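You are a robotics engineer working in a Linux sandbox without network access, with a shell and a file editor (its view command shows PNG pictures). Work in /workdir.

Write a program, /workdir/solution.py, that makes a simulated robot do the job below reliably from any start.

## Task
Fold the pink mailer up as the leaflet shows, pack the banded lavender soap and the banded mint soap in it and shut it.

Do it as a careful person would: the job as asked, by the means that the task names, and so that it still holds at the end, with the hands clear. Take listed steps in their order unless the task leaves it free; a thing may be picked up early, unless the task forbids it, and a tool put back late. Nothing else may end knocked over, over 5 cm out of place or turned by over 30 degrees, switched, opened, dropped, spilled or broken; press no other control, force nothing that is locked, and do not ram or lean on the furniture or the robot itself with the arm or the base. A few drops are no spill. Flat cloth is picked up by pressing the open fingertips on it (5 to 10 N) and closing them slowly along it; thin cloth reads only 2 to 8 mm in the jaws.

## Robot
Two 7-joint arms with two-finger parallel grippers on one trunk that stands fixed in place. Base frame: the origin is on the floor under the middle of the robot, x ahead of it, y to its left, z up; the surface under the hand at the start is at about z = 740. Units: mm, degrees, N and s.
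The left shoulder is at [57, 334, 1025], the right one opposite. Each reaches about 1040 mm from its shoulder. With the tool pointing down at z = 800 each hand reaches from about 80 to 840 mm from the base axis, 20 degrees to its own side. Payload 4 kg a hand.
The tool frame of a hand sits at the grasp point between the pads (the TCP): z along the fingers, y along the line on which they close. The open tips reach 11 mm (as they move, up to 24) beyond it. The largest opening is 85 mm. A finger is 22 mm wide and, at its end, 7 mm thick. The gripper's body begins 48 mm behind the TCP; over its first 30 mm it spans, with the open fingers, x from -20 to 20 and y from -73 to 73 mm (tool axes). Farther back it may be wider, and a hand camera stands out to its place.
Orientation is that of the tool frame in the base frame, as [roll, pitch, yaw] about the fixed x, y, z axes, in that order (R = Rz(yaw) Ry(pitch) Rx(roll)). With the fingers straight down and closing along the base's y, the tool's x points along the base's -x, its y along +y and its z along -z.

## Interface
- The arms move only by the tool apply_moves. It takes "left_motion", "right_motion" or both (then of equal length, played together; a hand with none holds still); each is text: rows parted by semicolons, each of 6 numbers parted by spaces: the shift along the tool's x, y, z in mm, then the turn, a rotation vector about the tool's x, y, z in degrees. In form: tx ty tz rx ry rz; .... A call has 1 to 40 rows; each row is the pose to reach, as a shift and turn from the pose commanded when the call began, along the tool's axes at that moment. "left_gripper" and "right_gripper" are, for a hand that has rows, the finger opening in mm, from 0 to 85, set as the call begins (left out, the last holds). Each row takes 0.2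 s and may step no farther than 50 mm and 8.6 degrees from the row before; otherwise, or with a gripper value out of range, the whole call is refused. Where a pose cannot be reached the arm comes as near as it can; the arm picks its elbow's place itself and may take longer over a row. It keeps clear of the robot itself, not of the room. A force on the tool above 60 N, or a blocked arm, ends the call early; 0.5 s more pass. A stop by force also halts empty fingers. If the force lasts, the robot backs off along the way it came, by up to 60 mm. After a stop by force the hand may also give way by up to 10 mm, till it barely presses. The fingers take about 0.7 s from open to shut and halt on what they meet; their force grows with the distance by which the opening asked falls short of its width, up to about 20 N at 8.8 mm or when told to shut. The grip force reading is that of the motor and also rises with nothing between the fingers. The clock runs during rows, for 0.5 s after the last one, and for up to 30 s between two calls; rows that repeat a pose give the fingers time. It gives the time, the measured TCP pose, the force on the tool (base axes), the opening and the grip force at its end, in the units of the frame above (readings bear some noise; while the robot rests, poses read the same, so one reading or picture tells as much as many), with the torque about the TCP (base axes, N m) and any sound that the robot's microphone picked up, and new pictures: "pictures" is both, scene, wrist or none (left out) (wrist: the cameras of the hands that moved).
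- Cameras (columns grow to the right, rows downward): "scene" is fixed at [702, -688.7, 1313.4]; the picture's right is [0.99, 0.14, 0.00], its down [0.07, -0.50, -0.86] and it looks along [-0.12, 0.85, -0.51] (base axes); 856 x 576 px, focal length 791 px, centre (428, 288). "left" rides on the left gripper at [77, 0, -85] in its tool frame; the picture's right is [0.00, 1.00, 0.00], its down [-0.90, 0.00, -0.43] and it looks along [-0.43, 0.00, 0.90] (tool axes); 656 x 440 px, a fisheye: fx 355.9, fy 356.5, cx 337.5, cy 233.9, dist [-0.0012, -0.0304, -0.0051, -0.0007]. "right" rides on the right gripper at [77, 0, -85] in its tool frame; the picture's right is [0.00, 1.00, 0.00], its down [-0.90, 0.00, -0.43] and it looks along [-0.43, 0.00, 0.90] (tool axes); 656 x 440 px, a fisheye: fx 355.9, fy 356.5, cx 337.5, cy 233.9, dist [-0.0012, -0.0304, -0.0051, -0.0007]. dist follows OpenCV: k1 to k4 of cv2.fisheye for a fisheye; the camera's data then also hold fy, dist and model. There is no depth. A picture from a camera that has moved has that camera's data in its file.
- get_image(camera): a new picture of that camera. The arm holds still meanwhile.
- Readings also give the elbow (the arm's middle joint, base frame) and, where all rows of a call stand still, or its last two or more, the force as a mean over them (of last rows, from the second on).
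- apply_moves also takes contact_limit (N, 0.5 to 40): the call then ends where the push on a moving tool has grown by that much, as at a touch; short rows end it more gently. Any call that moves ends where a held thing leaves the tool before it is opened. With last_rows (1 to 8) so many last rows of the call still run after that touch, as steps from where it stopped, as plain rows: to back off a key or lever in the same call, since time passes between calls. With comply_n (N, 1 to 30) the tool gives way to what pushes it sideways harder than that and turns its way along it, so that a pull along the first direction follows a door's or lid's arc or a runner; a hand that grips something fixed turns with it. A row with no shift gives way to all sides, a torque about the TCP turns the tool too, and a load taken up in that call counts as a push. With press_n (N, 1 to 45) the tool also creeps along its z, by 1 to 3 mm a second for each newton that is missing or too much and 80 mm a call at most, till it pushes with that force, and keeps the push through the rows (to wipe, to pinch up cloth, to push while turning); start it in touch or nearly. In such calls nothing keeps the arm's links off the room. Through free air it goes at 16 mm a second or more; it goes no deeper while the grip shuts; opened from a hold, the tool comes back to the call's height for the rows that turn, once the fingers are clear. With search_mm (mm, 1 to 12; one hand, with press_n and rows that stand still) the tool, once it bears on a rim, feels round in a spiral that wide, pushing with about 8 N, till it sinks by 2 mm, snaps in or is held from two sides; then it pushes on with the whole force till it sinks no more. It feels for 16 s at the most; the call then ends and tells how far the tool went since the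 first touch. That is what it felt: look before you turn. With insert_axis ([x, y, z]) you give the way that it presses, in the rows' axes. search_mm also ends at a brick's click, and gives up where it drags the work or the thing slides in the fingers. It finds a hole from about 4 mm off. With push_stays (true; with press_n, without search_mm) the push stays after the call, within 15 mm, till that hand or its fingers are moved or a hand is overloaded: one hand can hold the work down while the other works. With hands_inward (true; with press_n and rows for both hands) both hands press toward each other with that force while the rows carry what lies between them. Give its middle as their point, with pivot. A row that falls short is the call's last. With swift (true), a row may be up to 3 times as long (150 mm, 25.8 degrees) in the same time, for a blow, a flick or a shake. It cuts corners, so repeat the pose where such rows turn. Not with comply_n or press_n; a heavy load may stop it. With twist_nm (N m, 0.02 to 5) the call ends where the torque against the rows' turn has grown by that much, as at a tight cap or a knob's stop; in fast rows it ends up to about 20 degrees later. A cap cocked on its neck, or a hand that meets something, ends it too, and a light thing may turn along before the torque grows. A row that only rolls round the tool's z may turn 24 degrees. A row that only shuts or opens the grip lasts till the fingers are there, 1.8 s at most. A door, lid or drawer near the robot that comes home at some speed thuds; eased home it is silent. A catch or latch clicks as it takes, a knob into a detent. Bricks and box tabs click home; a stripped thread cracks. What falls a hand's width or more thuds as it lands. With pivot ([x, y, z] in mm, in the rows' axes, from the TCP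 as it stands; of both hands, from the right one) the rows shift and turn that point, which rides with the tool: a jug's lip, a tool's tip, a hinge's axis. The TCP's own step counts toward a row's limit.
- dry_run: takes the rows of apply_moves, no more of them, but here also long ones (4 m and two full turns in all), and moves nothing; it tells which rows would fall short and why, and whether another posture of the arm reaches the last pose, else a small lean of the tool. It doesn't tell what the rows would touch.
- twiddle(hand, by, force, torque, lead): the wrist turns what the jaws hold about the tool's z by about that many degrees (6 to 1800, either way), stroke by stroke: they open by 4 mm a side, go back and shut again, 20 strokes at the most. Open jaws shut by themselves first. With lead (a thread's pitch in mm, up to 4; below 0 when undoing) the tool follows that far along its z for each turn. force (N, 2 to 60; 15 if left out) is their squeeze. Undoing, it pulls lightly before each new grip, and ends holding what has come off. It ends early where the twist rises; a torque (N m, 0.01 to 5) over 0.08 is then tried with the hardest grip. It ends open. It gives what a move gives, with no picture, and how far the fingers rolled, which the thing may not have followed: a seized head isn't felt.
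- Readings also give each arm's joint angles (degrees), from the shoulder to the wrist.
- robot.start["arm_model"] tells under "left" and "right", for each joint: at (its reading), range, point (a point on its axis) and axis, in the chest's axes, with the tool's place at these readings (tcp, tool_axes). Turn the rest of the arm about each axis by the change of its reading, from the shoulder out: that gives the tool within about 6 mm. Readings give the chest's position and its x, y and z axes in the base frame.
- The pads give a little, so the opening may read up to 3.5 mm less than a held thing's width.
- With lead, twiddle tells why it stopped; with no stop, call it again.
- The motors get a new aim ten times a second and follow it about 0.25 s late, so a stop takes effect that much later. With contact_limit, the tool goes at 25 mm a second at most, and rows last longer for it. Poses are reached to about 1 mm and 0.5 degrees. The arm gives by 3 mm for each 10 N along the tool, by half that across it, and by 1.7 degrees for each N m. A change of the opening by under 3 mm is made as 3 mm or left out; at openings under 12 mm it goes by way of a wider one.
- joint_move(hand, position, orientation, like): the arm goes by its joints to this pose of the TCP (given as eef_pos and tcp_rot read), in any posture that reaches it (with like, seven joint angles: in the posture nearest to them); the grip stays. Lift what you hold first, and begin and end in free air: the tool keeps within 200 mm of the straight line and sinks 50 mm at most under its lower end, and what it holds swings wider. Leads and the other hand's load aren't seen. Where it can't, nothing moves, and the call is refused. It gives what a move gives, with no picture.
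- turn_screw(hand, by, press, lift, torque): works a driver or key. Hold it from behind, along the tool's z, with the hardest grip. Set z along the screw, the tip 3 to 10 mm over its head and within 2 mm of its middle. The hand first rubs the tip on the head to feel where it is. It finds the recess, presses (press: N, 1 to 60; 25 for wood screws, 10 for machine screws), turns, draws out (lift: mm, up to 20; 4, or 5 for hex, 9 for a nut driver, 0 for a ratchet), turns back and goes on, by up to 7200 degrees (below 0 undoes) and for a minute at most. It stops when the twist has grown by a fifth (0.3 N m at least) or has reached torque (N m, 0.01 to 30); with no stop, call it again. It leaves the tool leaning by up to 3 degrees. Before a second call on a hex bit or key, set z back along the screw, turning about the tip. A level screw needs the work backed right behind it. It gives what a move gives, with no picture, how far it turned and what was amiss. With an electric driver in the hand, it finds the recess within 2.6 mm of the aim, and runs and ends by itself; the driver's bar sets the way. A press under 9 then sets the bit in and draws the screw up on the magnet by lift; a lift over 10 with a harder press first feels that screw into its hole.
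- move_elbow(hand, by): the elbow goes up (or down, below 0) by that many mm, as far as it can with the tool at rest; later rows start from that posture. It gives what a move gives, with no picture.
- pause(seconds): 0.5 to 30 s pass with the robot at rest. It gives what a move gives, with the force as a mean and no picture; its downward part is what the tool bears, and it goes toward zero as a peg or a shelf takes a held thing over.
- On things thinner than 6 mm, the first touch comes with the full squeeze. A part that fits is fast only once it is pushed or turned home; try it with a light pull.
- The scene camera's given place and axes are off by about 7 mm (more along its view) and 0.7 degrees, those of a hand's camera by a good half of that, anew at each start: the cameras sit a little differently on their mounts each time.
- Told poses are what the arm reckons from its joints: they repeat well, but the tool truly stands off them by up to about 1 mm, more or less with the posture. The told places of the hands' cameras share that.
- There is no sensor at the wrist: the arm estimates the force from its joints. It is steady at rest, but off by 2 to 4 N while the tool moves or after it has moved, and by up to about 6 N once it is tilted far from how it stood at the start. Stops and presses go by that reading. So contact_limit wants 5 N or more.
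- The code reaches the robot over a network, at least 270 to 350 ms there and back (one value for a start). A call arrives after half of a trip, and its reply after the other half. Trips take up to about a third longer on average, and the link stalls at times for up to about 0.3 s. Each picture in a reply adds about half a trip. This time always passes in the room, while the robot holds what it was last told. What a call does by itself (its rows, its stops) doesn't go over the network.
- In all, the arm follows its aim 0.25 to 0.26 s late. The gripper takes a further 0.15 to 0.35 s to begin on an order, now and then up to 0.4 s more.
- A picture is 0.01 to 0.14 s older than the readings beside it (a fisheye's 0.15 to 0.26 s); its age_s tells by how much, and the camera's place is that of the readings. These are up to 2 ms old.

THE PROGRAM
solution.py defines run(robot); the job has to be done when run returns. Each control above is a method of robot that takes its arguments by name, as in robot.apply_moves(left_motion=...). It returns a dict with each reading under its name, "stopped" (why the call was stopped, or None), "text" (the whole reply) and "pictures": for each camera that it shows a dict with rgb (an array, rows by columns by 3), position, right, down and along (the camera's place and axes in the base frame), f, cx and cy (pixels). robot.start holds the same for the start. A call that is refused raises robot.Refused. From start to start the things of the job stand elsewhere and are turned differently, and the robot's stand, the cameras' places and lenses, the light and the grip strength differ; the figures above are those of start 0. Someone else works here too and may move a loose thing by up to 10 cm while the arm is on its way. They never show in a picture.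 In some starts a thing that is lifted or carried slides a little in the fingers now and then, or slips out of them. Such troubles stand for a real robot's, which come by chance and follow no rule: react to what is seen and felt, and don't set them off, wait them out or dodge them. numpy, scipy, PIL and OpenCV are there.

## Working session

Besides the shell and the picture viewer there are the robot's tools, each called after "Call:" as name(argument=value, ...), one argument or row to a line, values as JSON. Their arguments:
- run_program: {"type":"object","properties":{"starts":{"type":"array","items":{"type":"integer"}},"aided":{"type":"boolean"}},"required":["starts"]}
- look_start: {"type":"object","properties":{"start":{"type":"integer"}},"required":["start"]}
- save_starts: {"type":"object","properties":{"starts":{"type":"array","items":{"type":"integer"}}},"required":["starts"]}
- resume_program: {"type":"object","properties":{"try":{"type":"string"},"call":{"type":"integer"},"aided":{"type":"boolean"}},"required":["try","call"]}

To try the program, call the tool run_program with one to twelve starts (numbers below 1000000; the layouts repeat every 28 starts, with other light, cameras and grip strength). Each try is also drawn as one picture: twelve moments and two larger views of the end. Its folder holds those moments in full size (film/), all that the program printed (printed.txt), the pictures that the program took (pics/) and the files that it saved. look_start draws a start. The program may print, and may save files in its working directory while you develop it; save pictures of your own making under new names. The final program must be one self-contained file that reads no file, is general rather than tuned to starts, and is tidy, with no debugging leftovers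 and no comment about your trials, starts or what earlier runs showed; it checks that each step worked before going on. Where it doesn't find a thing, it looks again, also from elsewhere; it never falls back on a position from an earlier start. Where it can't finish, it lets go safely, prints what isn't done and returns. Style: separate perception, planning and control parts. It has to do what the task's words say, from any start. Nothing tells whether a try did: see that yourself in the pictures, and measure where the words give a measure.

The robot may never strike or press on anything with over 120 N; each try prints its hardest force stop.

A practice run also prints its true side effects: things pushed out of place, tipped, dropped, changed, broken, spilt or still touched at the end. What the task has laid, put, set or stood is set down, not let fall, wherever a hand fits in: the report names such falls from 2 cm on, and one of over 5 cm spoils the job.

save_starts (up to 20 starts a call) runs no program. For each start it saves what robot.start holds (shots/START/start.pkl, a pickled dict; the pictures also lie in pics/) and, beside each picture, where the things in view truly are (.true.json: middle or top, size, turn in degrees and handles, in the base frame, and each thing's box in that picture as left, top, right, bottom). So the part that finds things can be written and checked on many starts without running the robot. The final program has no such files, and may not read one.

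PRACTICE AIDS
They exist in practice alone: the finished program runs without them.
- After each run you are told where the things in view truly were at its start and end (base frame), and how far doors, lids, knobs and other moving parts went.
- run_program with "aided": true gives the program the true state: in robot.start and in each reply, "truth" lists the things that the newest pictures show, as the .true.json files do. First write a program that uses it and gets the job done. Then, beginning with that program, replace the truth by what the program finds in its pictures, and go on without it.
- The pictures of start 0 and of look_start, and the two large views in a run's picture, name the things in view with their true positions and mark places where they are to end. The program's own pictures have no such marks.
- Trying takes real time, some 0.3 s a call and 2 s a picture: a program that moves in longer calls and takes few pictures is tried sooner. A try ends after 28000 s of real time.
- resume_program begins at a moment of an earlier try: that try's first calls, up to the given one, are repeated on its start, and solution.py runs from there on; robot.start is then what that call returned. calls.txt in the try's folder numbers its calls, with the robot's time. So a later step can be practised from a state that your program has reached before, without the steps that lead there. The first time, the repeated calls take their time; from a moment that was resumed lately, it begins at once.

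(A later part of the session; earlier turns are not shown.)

```bash
cd /workdir && cat src/40_strokes.py
```

```text
# Hand paths are written for the right hand in the mailer's frame; the left hand plays their mirror image.
# A crease keeps about 0.6 of the angle that it was bent to, so each is bent well past a right angle.

STIFFNESS = 2.8  # N per mm with which the arm gives along the tool


@dataclass
class Move:
    """Tool poses that are played in one go."""
    poses: list
    width: float = None  # opening of the jaws, set as the move begins
    settle: int = 0      # rows at rest after the last pose
    dwell: float = 0     # seconds to stay there
    step: float = 40     # longest row; short rows also turn less
    push: float = 0      # force with which the hand should then bear down
    clicks: int = 0      # the move is left out once so many clicks have been heard
    holds: tuple = None  # range of the opening at which the jaws should then have something between them


def poses_of(moves):
    return [p for move in moves for p in move.poses]


def on_side(side, moves):
    return [replace(move, poses=[mirrored(p) for p in move.poses]) for move in moves] if side == 'left' else moves


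class Hold:
    """Fingertips pressed down on the card."""

    def __init__(self, touch, width, force, hover=25):
        heights = (5, 1, -2, -6, -force / STIFFNESS - 1.5)
        self.touch, self.grip = touch, raised(touch, heights[-1])
        self.down = [Move([raised(touch, hover)], width),
                     Move([raised(touch, z) for z in heights], settle=1, step=25, push=force)]
        self.up = [Move([raised(touch, 10), raised(touch, hover)])]

    @classmethod
    def on_blank(cls, x, y, lean, camera, width=0, force=30, hover=25):
        touch = tool((x, y, 0), camera, leaning(0, lean), width)
        return cls(raised(touch, CARD - apply(touch, finger_outline(width))[:, 2].min()), width, force, hover)


class Edge:
    """Finger poses at the free edge of a flat panel: X runs outward from its crease, Y along it."""

    def __init__(self, x, y, outward, length, width, camera_inward):
        self.frame = pose((x, y, 0), rot('z', outward))
        self.length, self.width = length, width
        self.facing = 1 if camera_inward else -1
        self.half = width / 2 + 7.5

    def finger(self, X, Z, which=0, up=0, yaw=0, roll=0, pitch=0, Y=0):
        """Puts a finger's inner side, up from its tip, at (X, Z); which is the finger at +Y or -Y."""
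        lean = rot('y', pitch) @ rot('z', yaw) @ rot('x', roll)
        offset = (11 * self.facing, self.facing * which * self.half, -up)
        return self.frame @ tool((X, Y + which * self.half, Z), 90 + 90 * self.facing, lean, self.width, offset)

    def pry(self, lead, squeeze, rise, curl=0.0):
        """One finger lifts the edge by friction while the other stays low and then takes it on its face.

        Gives the moves and the hand's roll at their end.
        """
        yaw, X = 6 * lead, self.length

        def roll(height):
            return lead * np.degrees(np.arcsin(height / 2 / self.half))

        def spun(hand_pose, which):
            pivot = np.array([X - squeeze - curl * rise ** 2, which * self.half, rise])
            return self.frame @ pose(pivot, rot('z', -yaw)) @ pose(-pivot) @ inverse(self.frame) @ hand_pose

        meet = [self.finger(X + gap, z, lead, yaw=yaw) for gap, z in ((8, 8), (4, -0.5), (-squeeze, -0.5))]
        lift = [self.finger(X - squeeze - curl * z * z, z - 0.5, lead, yaw=yaw, roll=roll(z)) for z in (rise / 2, rise)]
        lift.append(spun(lift[-1], lead))
        lift.append(spun(lift[-1], -lead))
        return [Move([self.finger(X + 8, 20)], self.width), Move(meet, step=6), Move(lift)], roll(rise)

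    def push(self, angle, up=12, deeper=0):
        """Both fingers behind the panel when it stands at an angle."""
        radius = self.length - deeper - (up if angle > 90 else 0)
        return self.finger(radius * cos(angle) + 1.5 * sin(angle), 1.5 + radius * sin(angle) - 1.5 * cos(angle),
                           up=0 if angle > 90 else up)


class FrontWall:
    """Lifts the wall while the other hand holds close by, then creases it while that hand holds farther off."""

    def __init__(self):
        edge = Edge(35, -HALF_DEPTH, -90, 64.5, 20, camera_inward=False)
        self.lift, roll = edge.pry(-1, squeeze=8, rise=8, curl=1 / 130)
        path = [edge.finger(edge.length * cos(a) + 1.5 * sin(a) - 8, 1.5 + edge.length * sin(a) - 1.5 * cos(a),
                            1, 7, 6 * left, roll * left) for a, left in ((11, 0.75), (17, 0.5), (23, 0.25), (30, 0))]
        path += [edge.push(a, 7 + (a - 30) / 12, 7 * (90 - a) / 60) for a in np.linspace(37, 88, 8)]
        self.lift.append(Move(path + [edge.push(a) for a in np.linspace(88, 30, 5)] + [edge.finger(66, 70)]))
        self.crease = [Move([edge.finger(68, 70), edge.finger(68, 20)], edge.width),
                       Move([edge.push(a) for a in np.linspace(30, 150, 12)], settle=1, dwell=2),
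                       Move([edge.push(a) for a in np.linspace(150, 65, 8)] + [edge.finger(48, 85)])]
        self.holds = Hold.on_blank(-25, 5, 45, 90), Hold.on_blank(35, 25, 40, 90, force=25)


class BackWall:
    """Gets under the tuck flap's side edge, raises wall and lid as one, then creases the wall low down.

    The blank turns away a little under a push so far from the hold, so the finger keeps following it.
    The wall is creased very far: if it leant out later, its ears would prop the side walls open.
    """

    def __init__(self):
        edge = Edge(0, 250, 0, 71.5, 12, camera_inward=True)
        self.lift, roll = edge.pry(1, squeeze=4.5, rise=7, curl=1 / 50)
        under = [edge.finger(edge.length - inward, 183 * sin(a), -1, up, -6 * left, roll * left, pitch, Y=183 * (cos(a) - 1))
                 for a, up, pitch, left, inward in ((3.5, 5, 8, 0.7, 6.5), (5, 5, 22, 0.3, 7.5), (7, 8, 37, 0, 7.5),
                                                    (10, 16, 48, 0, 6))]
        beside = shifted(self.behind(20), 90)
        self.lift += [Move(under), Move([self.behind(a) for a in (12, 20, 30, 40, 50, 60, 70, 60, 48, 37, 25)] + [beside], 0)]
        over = [self.behind(*row) for row in (
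            (100, 187, 54, 48, 15), (110, 175, 54, 45, 28), (115, 140, 50, 42, 32), (120, 105, 45, 36, 35, 4),
            (126, 75, 40, 28, 35, 2), (134, 55, 30, 20, 30, 0), (141, 50, 10, 12, 0, 0), (150, 48, 5, 10, 0, 0),
            (160, 48, 5, 10, 0, 0), (175, 48, 5, 10, 0, 0))]
        back = over[::-1] + [self.behind(a) for a in (90, 80, 70)]
        self.crease = [Move([beside], 0), Move([self.behind(a) for a in np.linspace(20, 90, 8)] + over, settle=1, dwell=18),
                       Move(back + [shifted(back[-1], 70, 10, 10)])]
        self.holds = Hold.on_blank(-10, 8, 30, 0, force=40, hover=80), Hold.on_blank(168, 0, 20, 0, width=70, hover=80)

    @staticmethod
    def behind(angle, height=193, x=54, lean=50, toward=0, bend=6):
        """Fingers behind the wall at its angle, at a distance up from its crease; the lid bends on a little."""
        top = np.array([0, HALF_DEPTH + WALL * cos(angle), 1.5 + WALL * sin(angle)])
        along = np.array([0, cos(angle + bend), sin(angle + bend)])
        normal = np.array([0, sin(angle + bend), -cos(angle + bend)])
        hand = tool(top + (x, 0, 0) + (height - WALL) * along, 180, leaning(toward, lean))
        return touching(hand, top, normal, lambda p: p[:, 0] < (71.5 if angle < 105 else 135))


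class Pinch:
    """Holds the box by its front wall, which also sets that wall upright."""

    def __init__(self):
        def at(y):
            return tool((28, y, 16), 0, leaning(0, 18), CARD)

        self.touch = self.grip = at(-HALF_DEPTH)
        self.down = [Move([backed(at(-67), 75)], 54), Move([backed(at(-66), 35), self.grip], step=20),
                     Move([self.grip], 0, settle=3, holds=(0.7, 7)), Move([raised(self.grip, -4)])]
        self.up = [Move([self.grip], 26, settle=2), Move([backed(self.grip, 30), backed(self.grip, 85)])]


def fold_ear(end):
    """Folds the ear of the back wall (end 1) or the front wall (end -1) in."""
    root, out, inward = np.array([85, HALF_DEPTH * end, 1.5]), np.array([1, 0, 0]), np.array([0, -end, 0])

    def behind(angle):
        along, normal = cos(angle) * out + sin(angle) * inward, sin(angle) * out - cos(angle) * inward
        lean = np.interp(angle, [45, 130], [42, 32]) if end > 0 else 30
        toward = np.interp(angle, [0, 110], [0, -50 if end > 0 else 15])
        hand = tool(root + 34 * along + (0, 0, 17 if end > 0 else 24), toward, leaning(toward, lean))
        return touching(hand, root, normal, lambda p: ((p - root) @ along < 52) & (p[:, 2] < WALL))

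    path = [behind(a) for a in np.linspace(-5, 154 if end > 0 else 146, 14)]
    first = shifted(path[0], y=46) if end > 0 else behind(-30)
    return [Move([backed(first, 85)], 0), Move([first] + path, settle=1, dwell=4),
            Move(path[-2:4:-1] + [backed(path[5], 85)])]


def right_back_wall():
    """Pushes the flat wing forward: a back wall that leans out props the side wall open with its ear."""
    def at(x, y):
        return tool((x, y, 112), 0, leaning(0, 50))

    return [Move([at(170, 135)], 0), Move([at(100, 135), at(100, 79), at(100, 62)], settle=2, step=15),
            Move([at(100, 100), at(190, 100)])]


class SideWall:
    """Raises the side flap, rolls its inner wall over between the jaws and presses its tabs home."""

    def __init__(self):
        edge = Edge(HALF_WIDTH, 0, 0, 134, 12, camera_inward=True)
        self.lift, roll = edge.pry(1, squeeze=4, rise=7)
        under = [edge.finger(edge.length * cos(a) - inward, edge.length * sin(a), -1, up, -6 * left, roll * left, pitch)
                 for a, up, pitch, left, inward in ((4.5, 5, 8, 0.7, 4), (7, 5, 20, 0.3, 3.5), (11, 8, 32, 0, 3),
                                                    (17, 14, 40, 0, 2))]
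        self.lift.append(Move(under))
        rise = [self.behind(a, 12, d, 40, 180) for a, d in ((22, 50), (32, 46), (42, 42), (52, 38), (62, 35), (72, 33))]
        rise += [self.behind(80, 12, 33, 32, 180), self.behind(84, 12, 33, 30, 135, 8), self.behind(84, 12, 33, 30, 90, 15)]
        wide = 44
        over = [self.behind(91, bend, 34 - bend / 22, 25, 90, 15, wide) for bend in (15, 30, 45, 60, 75, 90)]
        over_again = [self.behind(a, 105, 30, 25, 90, 15, wide) for a in np.linspace(35, 91, 8)]
        down = [self.astride(42, wide, 18, 91), self.astride(34, wide, 9), self.astride(26, wide), self.astride(20, wide)]
        shut = self.astride(20, 10)
        close = [Move(down), Move([self.astride(20, 24)], 24, settle=2), Move([shut], 0, settle=3, holds=(3, 16)),
                 Move([shut], 24, settle=2), Move([backed(shut, 75)]), Move([self.above(0, 88)], 0, settle=2)]
        for y in (4, -26, 24):
            close.append(Move([self.above(y, z) for z in (88, 76, 71, 67, 63, 59, 59, 59, 70, 88)], clicks=2))
        close.append(Move([self.above(0, 100), shifted(self.above(0, 140), 40, -30)]))
        opening = [self.behind(84, 12, 33, 30, 90, 15, wide * k) for k in (0.3, 0.6, 0.9, 1)]
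        self.moves = self.lift + [Move(rise, 0), Move(opening, wide), Move(over)] + close
        self.moves_if_sprung = [Move([backed(over_again[0], 70)], wide), Move(over_again)] + close

    @staticmethod
    def above(y, z):
        return tool((83, y, z), 90, rot('x', 15), offset=(11, 0, 0))

    @staticmethod
    def behind(angle, bend, distance, lean, camera, tilt=0, width=0):
        """The inner finger on the inner wall, at a distance from the wall top, which is bent over by so much."""
        def ray(degrees):
            return np.array([cos(degrees), 0, sin(degrees)])

        top = np.array([HALF_WIDTH, 0, 1.5]) + 65.2 * ray(angle) + 6.9 * ray(angle + bend / 2)
        along, outline = ray(angle + bend), finger_outline(width)
        hand = tool(top + distance * along, camera, rot('x', tilt) @ leaning(0, lean), width,
                    (0, -width / 2 - 3.75 if width else 0, 0))
        return touching(hand, top, ray(angle + bend - 90), lambda p: (p - top) @ along < 63,
                        outline=outline[outline[:, 1] < 0] if width else outline)

    @staticmethod
    def astride(z, width, lean=0, x=89.5):
        """Jaws around the double wall, the outer finger against it."""
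        return tool((x, 0, z), 90, rot('x', 15) @ leaning(0, lean), width, (0, width / 2, 0))


def hold_on_rim():
    """Holds the box by the outer edge of a finished side wall, clear of the lid's way."""
    hold = Hold(tool((89.6, -21, RIM), 0, leaning(0, 15), 40, (-3, 0, 0)), 40, 28)
    away = shifted(hold.touch, 60, -20, 70)
    hold.down.insert(0, Move([away], 40))
    hold.up.append(Move([away]))
    return hold


def lid_corner(lid, flap):
    """The tuck flap's crease, and the directions along the lid toward it and along the flap from it.

    The lid's angle is counted from upright, the flap's from the lid.
    """
    along_lid, along_flap = (np.array([0, -sin(a), cos(a)]) for a in (lid, lid + flap))
    return np.array([0, HALF_DEPTH, 1.5 + WALL]) + LID * along_lid, along_lid, along_flap


def fold_tuck(camera):
    """Takes the flap's side edge loosely between the jaws and rolls the hand, which puts no load on the box."""
    def fork(lid, flap, play=0, x=58):
        corner, _, along = lid_corner(lid, flap)
        return tool(corner + 26 * along + (x, 0, 0), camera, rot('x', lid + flap + play) @ rot('y', 90), 6)

    bend = [fork(min(10, flap / 2), flap, 7) for flap in np.linspace(8, 104, 13)]
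    rest = [fork(1, 57, x=x) for x in (58, 90, 150)]
    return [Move([fork(0, 0, x=150)], 56), Move([fork(0, 0)]), Move([fork(0, 0)], 6, settle=4),
            Move(bend, settle=1, dwell=6), Move([fork(6, 85, 3), rest[0]]), Move(rest[:1], 26, settle=2), Move(rest[1:])]


def fold_wing():
    def behind(angle):
        root = np.array([77, HALF_DEPTH + np.interp(angle, [70, 130], [0, 14]), 104])
        along, normal = np.array([cos(angle), -sin(angle), 0]), np.array([sin(angle), cos(angle), 0])
        toward = np.interp(angle, [0, 120], [0, -55])
        hand = tool(root + 40 * along, toward, leaning(toward, 44))
        return touching(hand, root, normal, lambda p: ((p - root) @ along < 56) & (p[:, 2] < 150))

    path = [behind(a) for a in np.linspace(-5, 172, 15)]
    return [Move([backed(behind(-35), 90)], 0), Move([behind(-35)] + path, settle=1, dwell=5),
            Move(path[-2:5:-1] + [backed(path[6], 85)])]


class Lid:
    """Carries lid and tuck flap down between two fingertips, so that the flap goes in behind the front wall.

    The jaws come down wide, to get the rear finger behind the lid however it leans.
    """

    WIDE, WIDTH = 70, 44
    X = 35

    def __init__(self, camera, tilt):
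        self.camera, self.tilt = camera, tilt
        down = [self.on_flap(*row) for row in ((-2, 52, 28), (-2, 68, 31), (1, 82, 36), (6, 98, 43))]
        carry = [self.astride(a, np.interp(a, [15, 40], [112, 122]), max(0, a - 20) * 0.7) for a in np.linspace(15, 66, 10)]
        corner, along, _ = lid_corner(66, 122)
        behind = (corner - self.tips(66, 122, 32) - rot('x', 32)[:, 1] * self.WIDTH / 2) @ along
        free = [self.on_lid(a, lean, behind) for a, lean in ((66, 22), (67, 11), (70, 0))]
        self.tuck = [Move([raised(down[0], 45)], self.WIDE), Move(down, step=15), Move(down[-1:], self.WIDTH, settle=2),
                     Move(carry), Move(free)]
        self.press = [Move([self.on_lid(a, 0, behind) for a in (75, 80, 85, 90, 93)], settle=1, dwell=10),
                      Move([self.on_lid(a, 0, behind) for a in (90, 87, 84, 80, 70)] + [raised(free[-1], 60)])]
        self.moves = self.tuck + self.press

    def hand(self, point, lean=0, width=WIDTH):
        """The lower corners of the fingertips on either side of a point."""
        return tool(point + (self.X, 0, 0), self.camera, rot('x', lean) @ rot('y', self.tilt), width,
                    (11 * cos(self.camera), 0, 0))

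    def on_flap(self, lid, flap, distance):
        corner, _, along = lid_corner(lid, flap)
        return self.hand(corner + distance * along + (0, self.WIDE / 2, 2), width=self.WIDE)

    def tips(self, lid, flap, lean):
        """The point between the fingertips when the rear one is on the lid and the front one on the flap."""
        corner, *directions = lid_corner(lid, flap)
        normals = np.array([(d[2], -d[1]) for d in directions])
        half = rot('x', lean)[1:, 1] * self.WIDTH / 2
        return np.r_[0, np.linalg.solve(normals, (normals * [corner[1:] - half, corner[1:] + half]).sum(1) + CARD / 2)]

    def astride(self, lid, flap, lean):
        return self.hand(self.tips(lid, flap, lean), lean)

    def on_lid(self, lid, lean, behind):
        corner, along, _ = lid_corner(lid, 90)
        tip = corner - behind * along + CARD / 2 * np.array([0, along[2], -along[1]])
        return self.hand(tip - rot('x', lean)[:, 1] * self.WIDTH / 2, lean)


class SoapGrip:
    """Takes a soap across its width, or across its length, in a frame whose x is the line on which the jaws close.

    The hand is tipped toward -y, which lengthens its reach and keeps it off the lid.
    """

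    def __init__(self, tilt, camera, size=SOAP[1]):
        self.tilt, self.size = tilt, size
        self.grip = grip = tool((0, 0, 4 + 11 * sin(tilt)), camera, rot('x', tilt), size)
        wide = min(85, size + 30)
        self.hover = [Move([raised(grip, 110)], wide)]
        self.take = [Move([raised(grip, z) for z in (60, 40, 20, 10, 4)], step=25),
                     Move([grip], 0, settle=3, holds=(size - 6, size + 4)), Move([raised(grip, 30)])]

    def frame(self, soap, turn):
        return on_table(soap[0], soap[1], soap[2] + turn + 90 * (self.size != SOAP[1]))

    def soap_place(self, frame):
        return place_of(frame) - (0, 0, 90 * (self.size != SOAP[1]))

    def in_box(self, half, box):
        """Where the hand lays the soap; it leans toward the middle, or its knuckles would meet the side wall."""
        laid = pose((-12, self.tilt / 5, CARD), rot('y', 18)) @ pose((-self.size / 2, 0, 0)) @ self.grip
        return box @ (laid if half == 'left' else mirrored(laid))
```

```bash
cd /workdir && cat src/00_head.py src/05_card.py src/10_hand.py src/60_control.py src/65_pilot.py
```

```text
"""Folds the pink mailer, packs the two banded soaps in it and shuts it.

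Parts: geometry (frames, the card and the hand), perception (pictures to poses and angles),
planning (hand paths, arm postures, the place to work at), control (calls to the robot), the job.
Units are mm, degrees, N and s. The mailer's frame lies on the table under the middle of its base,
with x to the right and y toward the lid.
"""
from dataclasses import dataclass, field, replace
from functools import partial

import cv2
import numpy as np
from scipy import ndimage
from scipy.optimize import least_squares
from scipy.spatial.transform import Rotation

# ======================================================================================== geometry

TABLE_Z = 740.0
HANDS = ('left', 'right')
SIDE = {'left': -1, 'right': 1}
OTHER = {'left': 'right', 'right': 'left'}
OUTWARD = {'left': 180, 'right': 0}
UPRIGHT = np.eye(3)


def sin(degrees):
    return np.sin(np.radians(degrees))


def cos(degrees):
    return np.cos(np.radians(degrees))


def wrap(degrees, period=360):
    return (degrees + period / 2) % period - period / 2


def bearing(vector):
    vector = np.asarray(vector)
    return np.degrees(np.arctan2(vector[..., 1], vector[..., 0]))


def rot(axis, degrees):
    return Rotation.from_euler(axis, degrees, degrees=True).as_matrix()


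def from_rotvec(degrees):
    return Rotation.from_rotvec(degrees, degrees=True).as_matrix()


def to_rotvec(matrix):
    return Rotation.from_matrix(matrix).as_rotvec(degrees=True)


def roll_pitch_yaw(matrix):
    yaw = bearing(matrix[:, 0])
    rest = rot('z', -yaw) @ matrix
    return [float(angle) for angle in (bearing((rest[1, 1], -rest[1, 2])), bearing((rest[0, 0], -rest[2, 0])), yaw)]


def leaning(toward, degrees):
    """Rotation that tips the vertical toward a bearing."""
    return from_rotvec(np.array([-sin(toward), cos(toward), 0]) * degrees)


def pose(position=(0, 0, 0), rotation=UPRIGHT):
    result = np.eye(4)
    result[:3, :3], result[:3, 3] = rotation, position
    return result


def on_table(x, y, yaw):
    return pose((x, y, TABLE_Z), rot('z', yaw))


def place_of(frame):
    return np.array([frame[0, 3], frame[1, 3], bearing(frame[:, 0])])


def distance_between(place, other):
    """How far a point 100 mm from the middle moves at most, from one place (x, y, yaw) to another."""
    return np.linalg.norm(place[:2] - other[:2]) + 100 * abs(sin(wrap(place[2] - other[2]) / 2)) * 2


def inverse(frame):
    return pose(-frame[:3, :3].T @ frame[:3, 3], frame[:3, :3].T)


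def apply(frame, points):
    return np.asarray(points, float) @ frame[:3, :3].T + frame[:3, 3]


def placed(places, points):
    """Points of a thing's own frame for each of many places (x, y, yaw); heights stay as they are."""
    x, y, yaw = np.asarray(places, float).T[..., None]
    moved = [x + cos(yaw) * points[:, 0] - sin(yaw) * points[:, 1], y + sin(yaw) * points[:, 0] + cos(yaw) * points[:, 1]]
    return np.stack(moved + [points[:, 2] + 0 * x], -1)


def shifted(frame, x=0.0, y=0.0, z=0.0):
    return pose((x, y, z)) @ frame


def raised(frame, height):
    return shifted(frame, z=height)


def backed(frame, distance):
    """The tool pose drawn back along its fingers."""
    return frame @ pose((0, 0, -distance))


def between(first, last, share):
    turn = to_rotvec(first[:3, :3].T @ last[:3, :3])
    return pose(first[:3, 3] * (1 - share) + last[:3, 3] * share, first[:3, :3] @ from_rotvec(turn * share))


def glide(first, last, turns):
    """Poses on the straight way between two, with the hand rolled the short way round plus some full turns."""
    *_, z, w = Rotation.from_matrix(first[:3, :3].T @ last[:3, :3]).as_quat()
    roll = wrap(2 * bearing((w, z)))
    tipped, roll = last @ pose(rotation=rot('z', -roll)), roll - 360 * turns * np.sign(roll)
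    shares = np.linspace(0, 1, 2 + int(abs(roll) / 30))[1:]
    return [between(first, tipped, share) @ pose(rotation=rot('z', roll * share)) for share in shares]


def subdivide(first, poses, step, turn):
    """The poses that follow the first one, with more put in so that no step is too long."""
    result = []
    for last in poses:
        change = inverse(first) @ last
        parts = max(1, np.linalg.norm(change[:3, 3]) / step, np.linalg.norm(to_rotvec(change[:3, :3])) / turn)
        parts = int(np.ceil(parts - 1e-6))
        result += [between(first, last, (i + 1) / parts) for i in range(parts)]
        first = last
    return result

CARD = 3.0           # thickness; the creases lie in its middle
HALF_DEPTH = 54.0    # from the middle of the base to the front and the back crease
HALF_WIDTH = 88.0    # and to the side creases
WALL = 65.0
LID = 104.5
RIM = 68.2           # top of a finished side wall
SOAP = (78.0, 50.0, 19.0)
SOAPS = ('lavender', 'mint')


def cut_pattern():
    """For each panel of the flat blank: the panel that it hangs on, a point and the axis of its crease, its outline."""
    def across(half):
        return half + [(-x, y) for x, y in half[::-1]]

    def lengthwise(half):
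        return half + [(x, -y) for x, y in half[::-1]]

    panels = {
        'base': (None, (0, 0), (1, 0), across([(88, -54), (88, 54)])),
        'front wall': ('base', (0, -54), (-1, 0), across([(4, -109), (9, -113), (10, -118.5), (85, -118.5), (85, -54)])),
        'back wall': ('base', (0, 54), (1, 0), across([(85, 54), (85, 119)])),
        'lid': ('back wall', (0, 119), (1, 0), across([(77, 119), (77, 223.5)])),
        'tuck flap': ('lid', (0, 223.5), (1, 0),
                      across([(71.5, 223.5), (71.5, 262), (68.8, 272), (61.5, 279.3), (51.5, 282)]))}
    ear = [(85, 57.8), (131, 57.8), (135, 60), (135, 100), (110, 114.5), (85, 117)]
    for hand, side in SIDE.items():
        for name, parent, x, outline in (
                ('outer wall', 'base', 88, lengthwise([(88, -54.5), (153.2, -54.5)])),
                ('wall top', f'{hand} outer wall', 153.2, lengthwise([(153.2, -53), (160.1, -53)])),
                ('inner wall', f'{hand} wall top', 160.1,
                 lengthwise([(160.1, -51), (222, -48.5), (222, -38), (225, -36), (225, -20), (222, -18)])),
                ('front ear', 'front wall', 85, [(x, -y) for x, y in ear[::-1]]),
                ('back ear', 'back wall', 85, ear),
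                ('wing', 'lid', 77, [(77, 121), (97, 127), (114, 137), (126, 151), (132, 167), (132, 198), (77, 217.5)])):
            panels[f'{hand} {name}'] = (parent, (x * side, 0), (0, -side), [(x * side, y) for x, y in outline[::side]])
    return panels


class Mailer:
    """The card as hinged panels: where its base lies (x, y, yaw) and the angle of each crease."""

    PATTERN = cut_pattern()
    NAMES = list(PATTERN)

    def __init__(self, place, angles=None):
        self.place = np.array(place, float)
        self.angles = np.zeros(len(self.NAMES)) if angles is None else np.array(angles, float)

    def __getitem__(self, name):
        return self.angles[self.NAMES.index(name)]

    def bent(self, angles):
        return Mailer(self.place, [angles.get(name, now) for name, now in zip(self.NAMES, self.angles)])

    def at(self, place):
        return Mailer(place, self.angles)

    def spread(self):
        """By how much each angle may change unseen: hardly at a flat crease, more at a bent one."""
        return np.where(self.angles > 15, 4.0, 1.0) * (np.arange(len(self.NAMES)) > 0) + 1e-3

    @property
    def frame(self):
        return on_table(*self.place)

    def panel_frames(self):
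        """For each panel, what takes the middle of the flat card to the mailer's frame."""
        frames = {None: pose((0, 0, CARD / 2))}
        for (name, (parent, (x, y), (a, b), _)), c, s in zip(self.PATTERN.items(), cos(self.angles), sin(self.angles)):
            turn = np.array([[c + a * a * (1 - c), 0, b * s], [0, c + b * b * (1 - c), -a * s], [-b * s, a * s, c]])
            frames[name] = frames[parent] @ pose((x, y, 0) - turn @ (x, y, 0), turn)
        return np.array([frames[name] for name in self.NAMES])

    def locate(self, panels, points, faces=0):
        """Points of the flat card in the mailer's frame; faces is 1 for the inside, -1 for the outside."""
        flat = np.c_[points, faces * np.full(len(points), CARD / 2), np.ones(len(points))]
        return np.einsum('nij,nj->ni', self.panel_frames()[panels], flat)[:, :3]


def trace_outlines(spacing=7):
    """Points along the outlines of all panels: the panel of each, its place on the flat card, the outward direction."""
    rows = []
    for index, (*_, outline) in enumerate(Mailer.PATTERN.values()):
        for first, last in zip(np.array(outline, float), np.roll(outline, -1, axis=0)):
            length = np.linalg.norm(last - first)
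            count = max(1, round(length / spacing))
            outward = np.array([last[1] - first[1], first[0] - last[0]]) / length
            rows += [(index, *(first + (last - first) * (i + 0.5) / count), *outward) for i in range(count)]
    rows = np.array(rows)
    return rows[:, 0].astype(int), rows[:, 1:3], rows[:, 3:]


EDGE_PANELS, EDGE_POINTS, EDGE_NORMALS = trace_outlines()



def fingertip_reach(width):
    """How far the fingertips stand beyond the TCP at an opening."""
    return np.sqrt(57.5 ** 2 - (width / 2 - 5.5) ** 2) - 33


def tool(point, camera, lean=UPRIGHT, width=0, offset=(0, 0, 0)):
    """Tool pose whose fingertips (their middle, plus an offset along the tool's axes) are at a point.

    The hand points down with its camera toward a bearing, and is then tipped by the lean.
    """
    tip = np.array(offset, float) + (0, 0, fingertip_reach(width))
    return pose(point, lean @ rot('z', camera) @ np.diag([1.0, -1, -1])) @ pose(-tip)


def finger_outline(width):
    """Points along the outer edges of both fingers, in the tool's frame."""
    back = np.arange(100.0)
    y = width / 2 + np.interp(back, [0, 37, 38, 48, 75, 88], [7.5, 7.5, 20, 31, 55 - width / 4, 64 - width / 2])
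    x = np.interp(back, [37, 38, 70, 72], [11, 14, 14, 19])
    return np.vstack([np.c_[i * x, j * y, fingertip_reach(width) - back] for i in (1, -1) for j in (1, -1)])


def touching(hand_pose, point, normal, counts=None, width=0, outline=None):
    """The pose shifted along a panel's normal till the fingers just touch it; counts picks the points that can."""
    points = apply(hand_pose, finger_outline(width) if outline is None else outline)
    if counts:
        points = points[counts(points)]
    return pose(normal * (CARD / 2 - ((points - point) @ normal).min())) @ hand_pose


def mirrored(hand_pose):
    return np.diag([-1, 1, 1, 1]) @ hand_pose @ np.diag([1, -1, 1, 1])


# ========================================================================================= control


class Trouble(Exception):
    """A step didn't go as it should."""


class Hands:
    """Moves the hands through absolute poses and keeps the robot's last readings."""

    def __init__(self, robot):
        self.robot, self.reading = robot, robot.start
        self.commanded = {hand: self.measured(hand) for hand in HANDS}
        self.aim = dict(self.commanded)
        self.width = {hand: round(self.reading[hand + '_grip_width']) for hand in HANDS}
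        self.clicks = 0

    def measured(self, hand):
        return pose(self.reading[hand + '_eef_pos'], rot('xyz', self.reading[hand + '_tcp_rot']))

    def joints(self, hand):
        return np.array(self.reading[hand + '_joint angles'])

    def opening(self, hand):
        return self.reading[hand + '_grip_width']

    def give(self, hand):
        """How far the hand is pushed off its aim."""
        return self.measured(hand)[:3, 3] - self.aim[hand][:3, 3]

    def call(self, control, **arguments):
        try:
            self.reading = getattr(self.robot, control)(**arguments)
        except self.robot.Refused as refusal:
            raise Trouble(f'the robot refused a move: {refusal}') from refusal
        self.clicks += (self.reading.get('heard') or '').count('click')
        if self.reading['stopped']:
            self.commanded = {hand: self.measured(hand) for hand in HANDS}
        return self.reading['stopped']

    def move(self, hand, poses, width=None, settle=0, step=40, carrying=False):
        """Takes a hand through poses in the base frame, while the other keeps its place and its push."""
        rows = subdivide(self.aim[hand], poses, step, min(8, step)) + poses[-1:] * settle
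        interruptions = 0
        while rows:
            rows = subdivide(self.commanded[hand], rows[:1], 45, 8) + rows[1:]
            batch, rows = rows[:40], rows[40:]
            arguments = {hand + '_motion': self.rows_text(hand, batch)}
            if width not in (None, self.width[hand]):
                arguments[hand + '_gripper'] = self.width[hand] = width
            other = OTHER[hand]
            if self.commanded[other] is not self.aim[other]:
                arguments[other + '_motion'] = self.rows_text(other, [self.aim[other]] * len(batch))
            self.commanded.update({hand: batch[-1], other: self.aim[other]})
            stopped = self.call('apply_moves', **arguments)
            self.aim[hand] = self.commanded[hand]
            if 'out of reach' in self.reading['text']:
                self.aim[hand] = self.commanded[hand] = self.measured(hand)
                raise Trouble(f'the {hand} hand fell short of a pose')
            if stopped:
                interruptions += 1
                if carrying or 'left the tool' not in stopped or interruptions > 3:
                    self.aim = dict(self.commanded)
                    raise Trouble(stopped)
                rows = batch[int(stopped.split('row ')[1].split()[0]) - 1:] + rows

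    def rows_text(self, hand, poses):
        changes = [inverse(self.commanded[hand]) @ p for p in poses]
        return '; '.join(' '.join(f'{v:.3f}' for v in (*c[:3, 3], *to_rotvec(c[:3, :3]))) for c in changes)

    def play(self, hand, moves, frame, carrying=False):
        self.clicks = 0
        for move in moves:
            if 0 < move.clicks <= self.clicks:
                continue
            self.move(hand, [frame @ p for p in move.poses], move.width, move.settle, move.step, carrying)
            if move.holds and not move.holds[0] <= self.opening(hand) <= move.holds[1]:
                raise Trouble(f'the {hand} jaws stopped at {self.opening(hand):.0f} mm')
            if move.push:
                missing = move.push / STIFFNESS - self.give(hand)[2]
                if missing > 6:
                    raise Trouble(f'the {hand} hand found nothing to press on')
                if missing > 1.5:
                    self.move(hand, [raised(self.aim[hand], -missing)])
            if move.dwell:
                self.call('pause', seconds=move.dwell)

    def lower(self, hand, goal):
        """Goes down to a pose, or till what the hand carries touches; gives the height that is left."""
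        for _ in range(2):
            rows = self.rows_text(hand, subdivide(self.commanded[hand], [goal], 5, 8))
            self.commanded[hand] = goal
            stopped = self.call('apply_moves', contact_limit=8, **{hand + '_motion': rows})
            self.aim[hand] = self.commanded[hand]
            left = self.measured(hand)[2, 3] - goal[2, 3]
            if not stopped or left < 5:
                break
        return left

    def swing(self, hand, goal, joints):
        """Goes by the joints, through free air, to a pose in a given posture."""
        self.aim[hand] = self.commanded[hand] = goal
        stopped = self.call('joint_move', hand=hand, position=goal[:3, 3].tolist(), like=joints.tolist(),
                            orientation=roll_pitch_yaw(goal[:3, :3]))
        if stopped:
            self.aim = dict(self.commanded)
            raise Trouble(stopped)

    def picture(self, camera):
        return self.robot.get_image(camera=camera)['pictures'][camera]



class Pilot:
    """Takes the hands from one piece of work to the next, and keeps track of the mailer and the soaps."""

    def __init__(self, robot):
        self.start, self.hands = robot.start, Hands(robot)
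        self.cameras = {name: Camera(name) for name in ('scene',) + HANDS}
        self.planner = Planner(robot.start, Room())
        self.mailer = Mailer((500, 0, -90))
        self.soaps = {}  # places of the soaps that lie on the table
        self.grasp = self.grasp_place = None

    def view(self, camera):
        return View(self.hands.picture(camera), self.cameras[camera])

    def holds(self, hand):
        return self.grasp is not None and self.grasp.hand == hand

    def balls(self, hand):
        return self.planner.arms[hand].balls(self.hands.joints(hand))

    def travel(self, hand, poses, carrying=False, make_room=True, passing=None):
        """Brings a hand over the first of some poses, in a posture that suits them all."""
        hands, planner, other = self.hands, self.planner, OTHER[hand]

        def trip():
            return Trip(hand, hands.joints(hand), hands.aim[hand], poses, self.mailer, self.balls(other), self.holds(other),
                        passing)

        way = planner.straight_way(trip())
        if way:
            hands.move(hand, way, step=45, carrying=carrying)
            if planner.suits(trip(), hands.joints(hand), way[-1]) > 14:
                return
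        route = planner.route(trip())
        if route.score < 12 and make_room and not self.holds(other) and self.rest(other, make_room=False):
            route = planner.route(trip())
        if route.score < -25:
            raise Trouble(f'the {hand} arm has no free way')
        if route.rise[2, 3] > hands.aim[hand][2, 3] + 1:
            hands.move(hand, [route.rise], step=45, carrying=carrying)
        for goal, joints in route.swings:
            hands.swing(hand, goal, joints)

    def rest(self, hand, make_room=True):
        """Takes a hand out of the way; tells whether it had to move."""
        goal = self.planner.resting_pose(hand, self.mailer.place)
        moves = np.linalg.norm(goal[:3, 3] - self.hands.aim[hand][:3, 3]) > 60
        if moves:
            self.travel(hand, [goal], make_room=make_room)
        return moves

    def perform(self, stroke, then=(), passing=None):
        frame = self.mailer.frame
        poses = [frame @ p for p in poses_of(stroke.moves)] + list(then)
        self.travel(stroke.hand, poses + [frame @ stroke.path[-1]] * stroke.ENDS_FREE, passing=passing)
        self.hands.play(stroke.hand, stroke.moves, frame)

    def take(self, grasp, then=(), passing=None):
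        if self.release() == OTHER[grasp.hand]:
            self.rest(OTHER[grasp.hand])
        self.perform(grasp, then, passing)
        self.grasp, self.grasp_place = grasp, self.mailer.place

    def release(self):
        """Lets go of the mailer; gives the hand that held it."""
        grasp, self.grasp = self.grasp, None
        if grasp:
            self.hands.play(grasp.hand, grasp.release, on_table(*self.grasp_place))
        return grasp and grasp.hand

    def view_from_above(self, hand, target, camera, height=340):
        others = self.balls(OTHER[hand]) if self.holds(OTHER[hand]) else None
        self.travel(hand, [self.planner.look_pose(hand, target, camera, height, others)])
        if self.hands.width[hand] < 60:
            self.hands.move(hand, [self.hands.aim[hand]], 85)
        return self.view(hand)

    def look(self, hand, camera=-90, crease=None, variants=({},)):
        """Brings the mailer's place and angles, and the soaps' places, up to date; gives the hand's view."""
        for turn in (0, 90, -90):
            middle = self.mailer.locate(EDGE_PANELS, EDGE_POINTS).mean(0) * (0, 0.7, 0) + (20 * SIDE[hand], 0, 0)
            views = [self.view_from_above(hand, apply(self.mailer.frame, middle)[:2], self.mailer.place[2] + camera + turn),
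                     self.view('scene')]
            mailer = find_mailer(views, self.mailer, crease, variants)
            if mailer:
                self.mailer = mailer
                for name, place in self.soaps.items():
                    seen = locate_soap(views, name, self.planner.room, place)
                    self.soaps[name] = place if seen is None else seen
                return views[0]
        raise Trouble("the mailer doesn't look as it should")

    def survey(self):
        """Finds the blank, then views it from all round to calibrate the cameras and to map the table."""
        cameras = list(self.cameras.values())
        views = [View(picture, self.cameras[name]) for name, picture in self.start['pictures'].items()]
        for hand in HANDS:
            self.hands.move(hand, [raised(self.hands.aim[hand], TABLE_Z + 370 - self.hands.aim[hand][2, 3])], step=45)
        for hand, y in (('left', 250), ('right', -250), ('left', 550), ('right', -550)):
            blank = find_blank(views, cameras)
            if blank:
                self.mailer = blank
                views = self.view_all_round()
                blank = find_blank(views, cameras)
                if blank and all(EdgeMatch(view, blank, 3).misses < 40 for view in views):
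                    self.mailer = blank
                    self.planner.room = Room(views, blank)
                    found = {name: locate_soap(views, name, self.planner.room) for name in SOAPS}
                    self.soaps = {name: place for name, place in found.items() if place is not None}
                    return
            for camera in cameras:
                camera.error = np.zeros(6)
            views = [self.view_from_above(hand, np.array([500, y]), 0, 380), self.view('scene')]
        raise Trouble("the flat mailer wasn't found")

    def view_all_round(self):
        middle = apply(self.mailer.frame, (0, 60, 0))[:2]
        ahead, views = bearing(middle), []
        self.rest('right')
        for hand in HANDS:
            for distance, way, camera in ((0, 0, 180), (170, 0, 0), (150, 90, 90)):
                way = ahead - SIDE[hand] * way
                target = middle + distance * np.array([cos(way), sin(way)])
                views.append(self.view_from_above(hand, target, ahead - SIDE[hand] * camera, 380))
            self.rest(hand)
        return views + [self.view('scene')]

    def search_soap(self, name):
        """Looks for a soap where it was last seen, and then all round the mailer."""
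        last = self.soaps.pop(name, None)
        middle = self.mailer.place[:2]
        targets = [] if last is None else [last[:2]]
        for target in targets + [middle + shift for shift in ((0, 230), (0, -230), (220, 0))]:
            hand = min(HANDS, key=lambda hand: np.linalg.norm(target - self.planner.arms[hand].shoulder[:2]))
            views = [self.view_from_above(hand, target, bearing(target), 360), self.view('scene')]
            place = locate_soap(views, name, self.planner.room)
            if place is not None:
                self.soaps[name] = place
                return
        raise Trouble(f"the {name} soap wasn't found")

    def come_free(self):
        """After a trouble: opens the jaws a little and draws the hands back the way that they point."""
        for hand in HANDS:
            now = self.hands.measured(hand)
            if not self.holds(hand) and now[2, 3] < TABLE_Z + 250:
                self.hands.move(hand, [self.hands.aim[hand]], min(85, round(self.hands.opening(hand)) + 12), settle=2)
                self.hands.move(hand, [backed(now, 80)], step=20)
        self.release()
```

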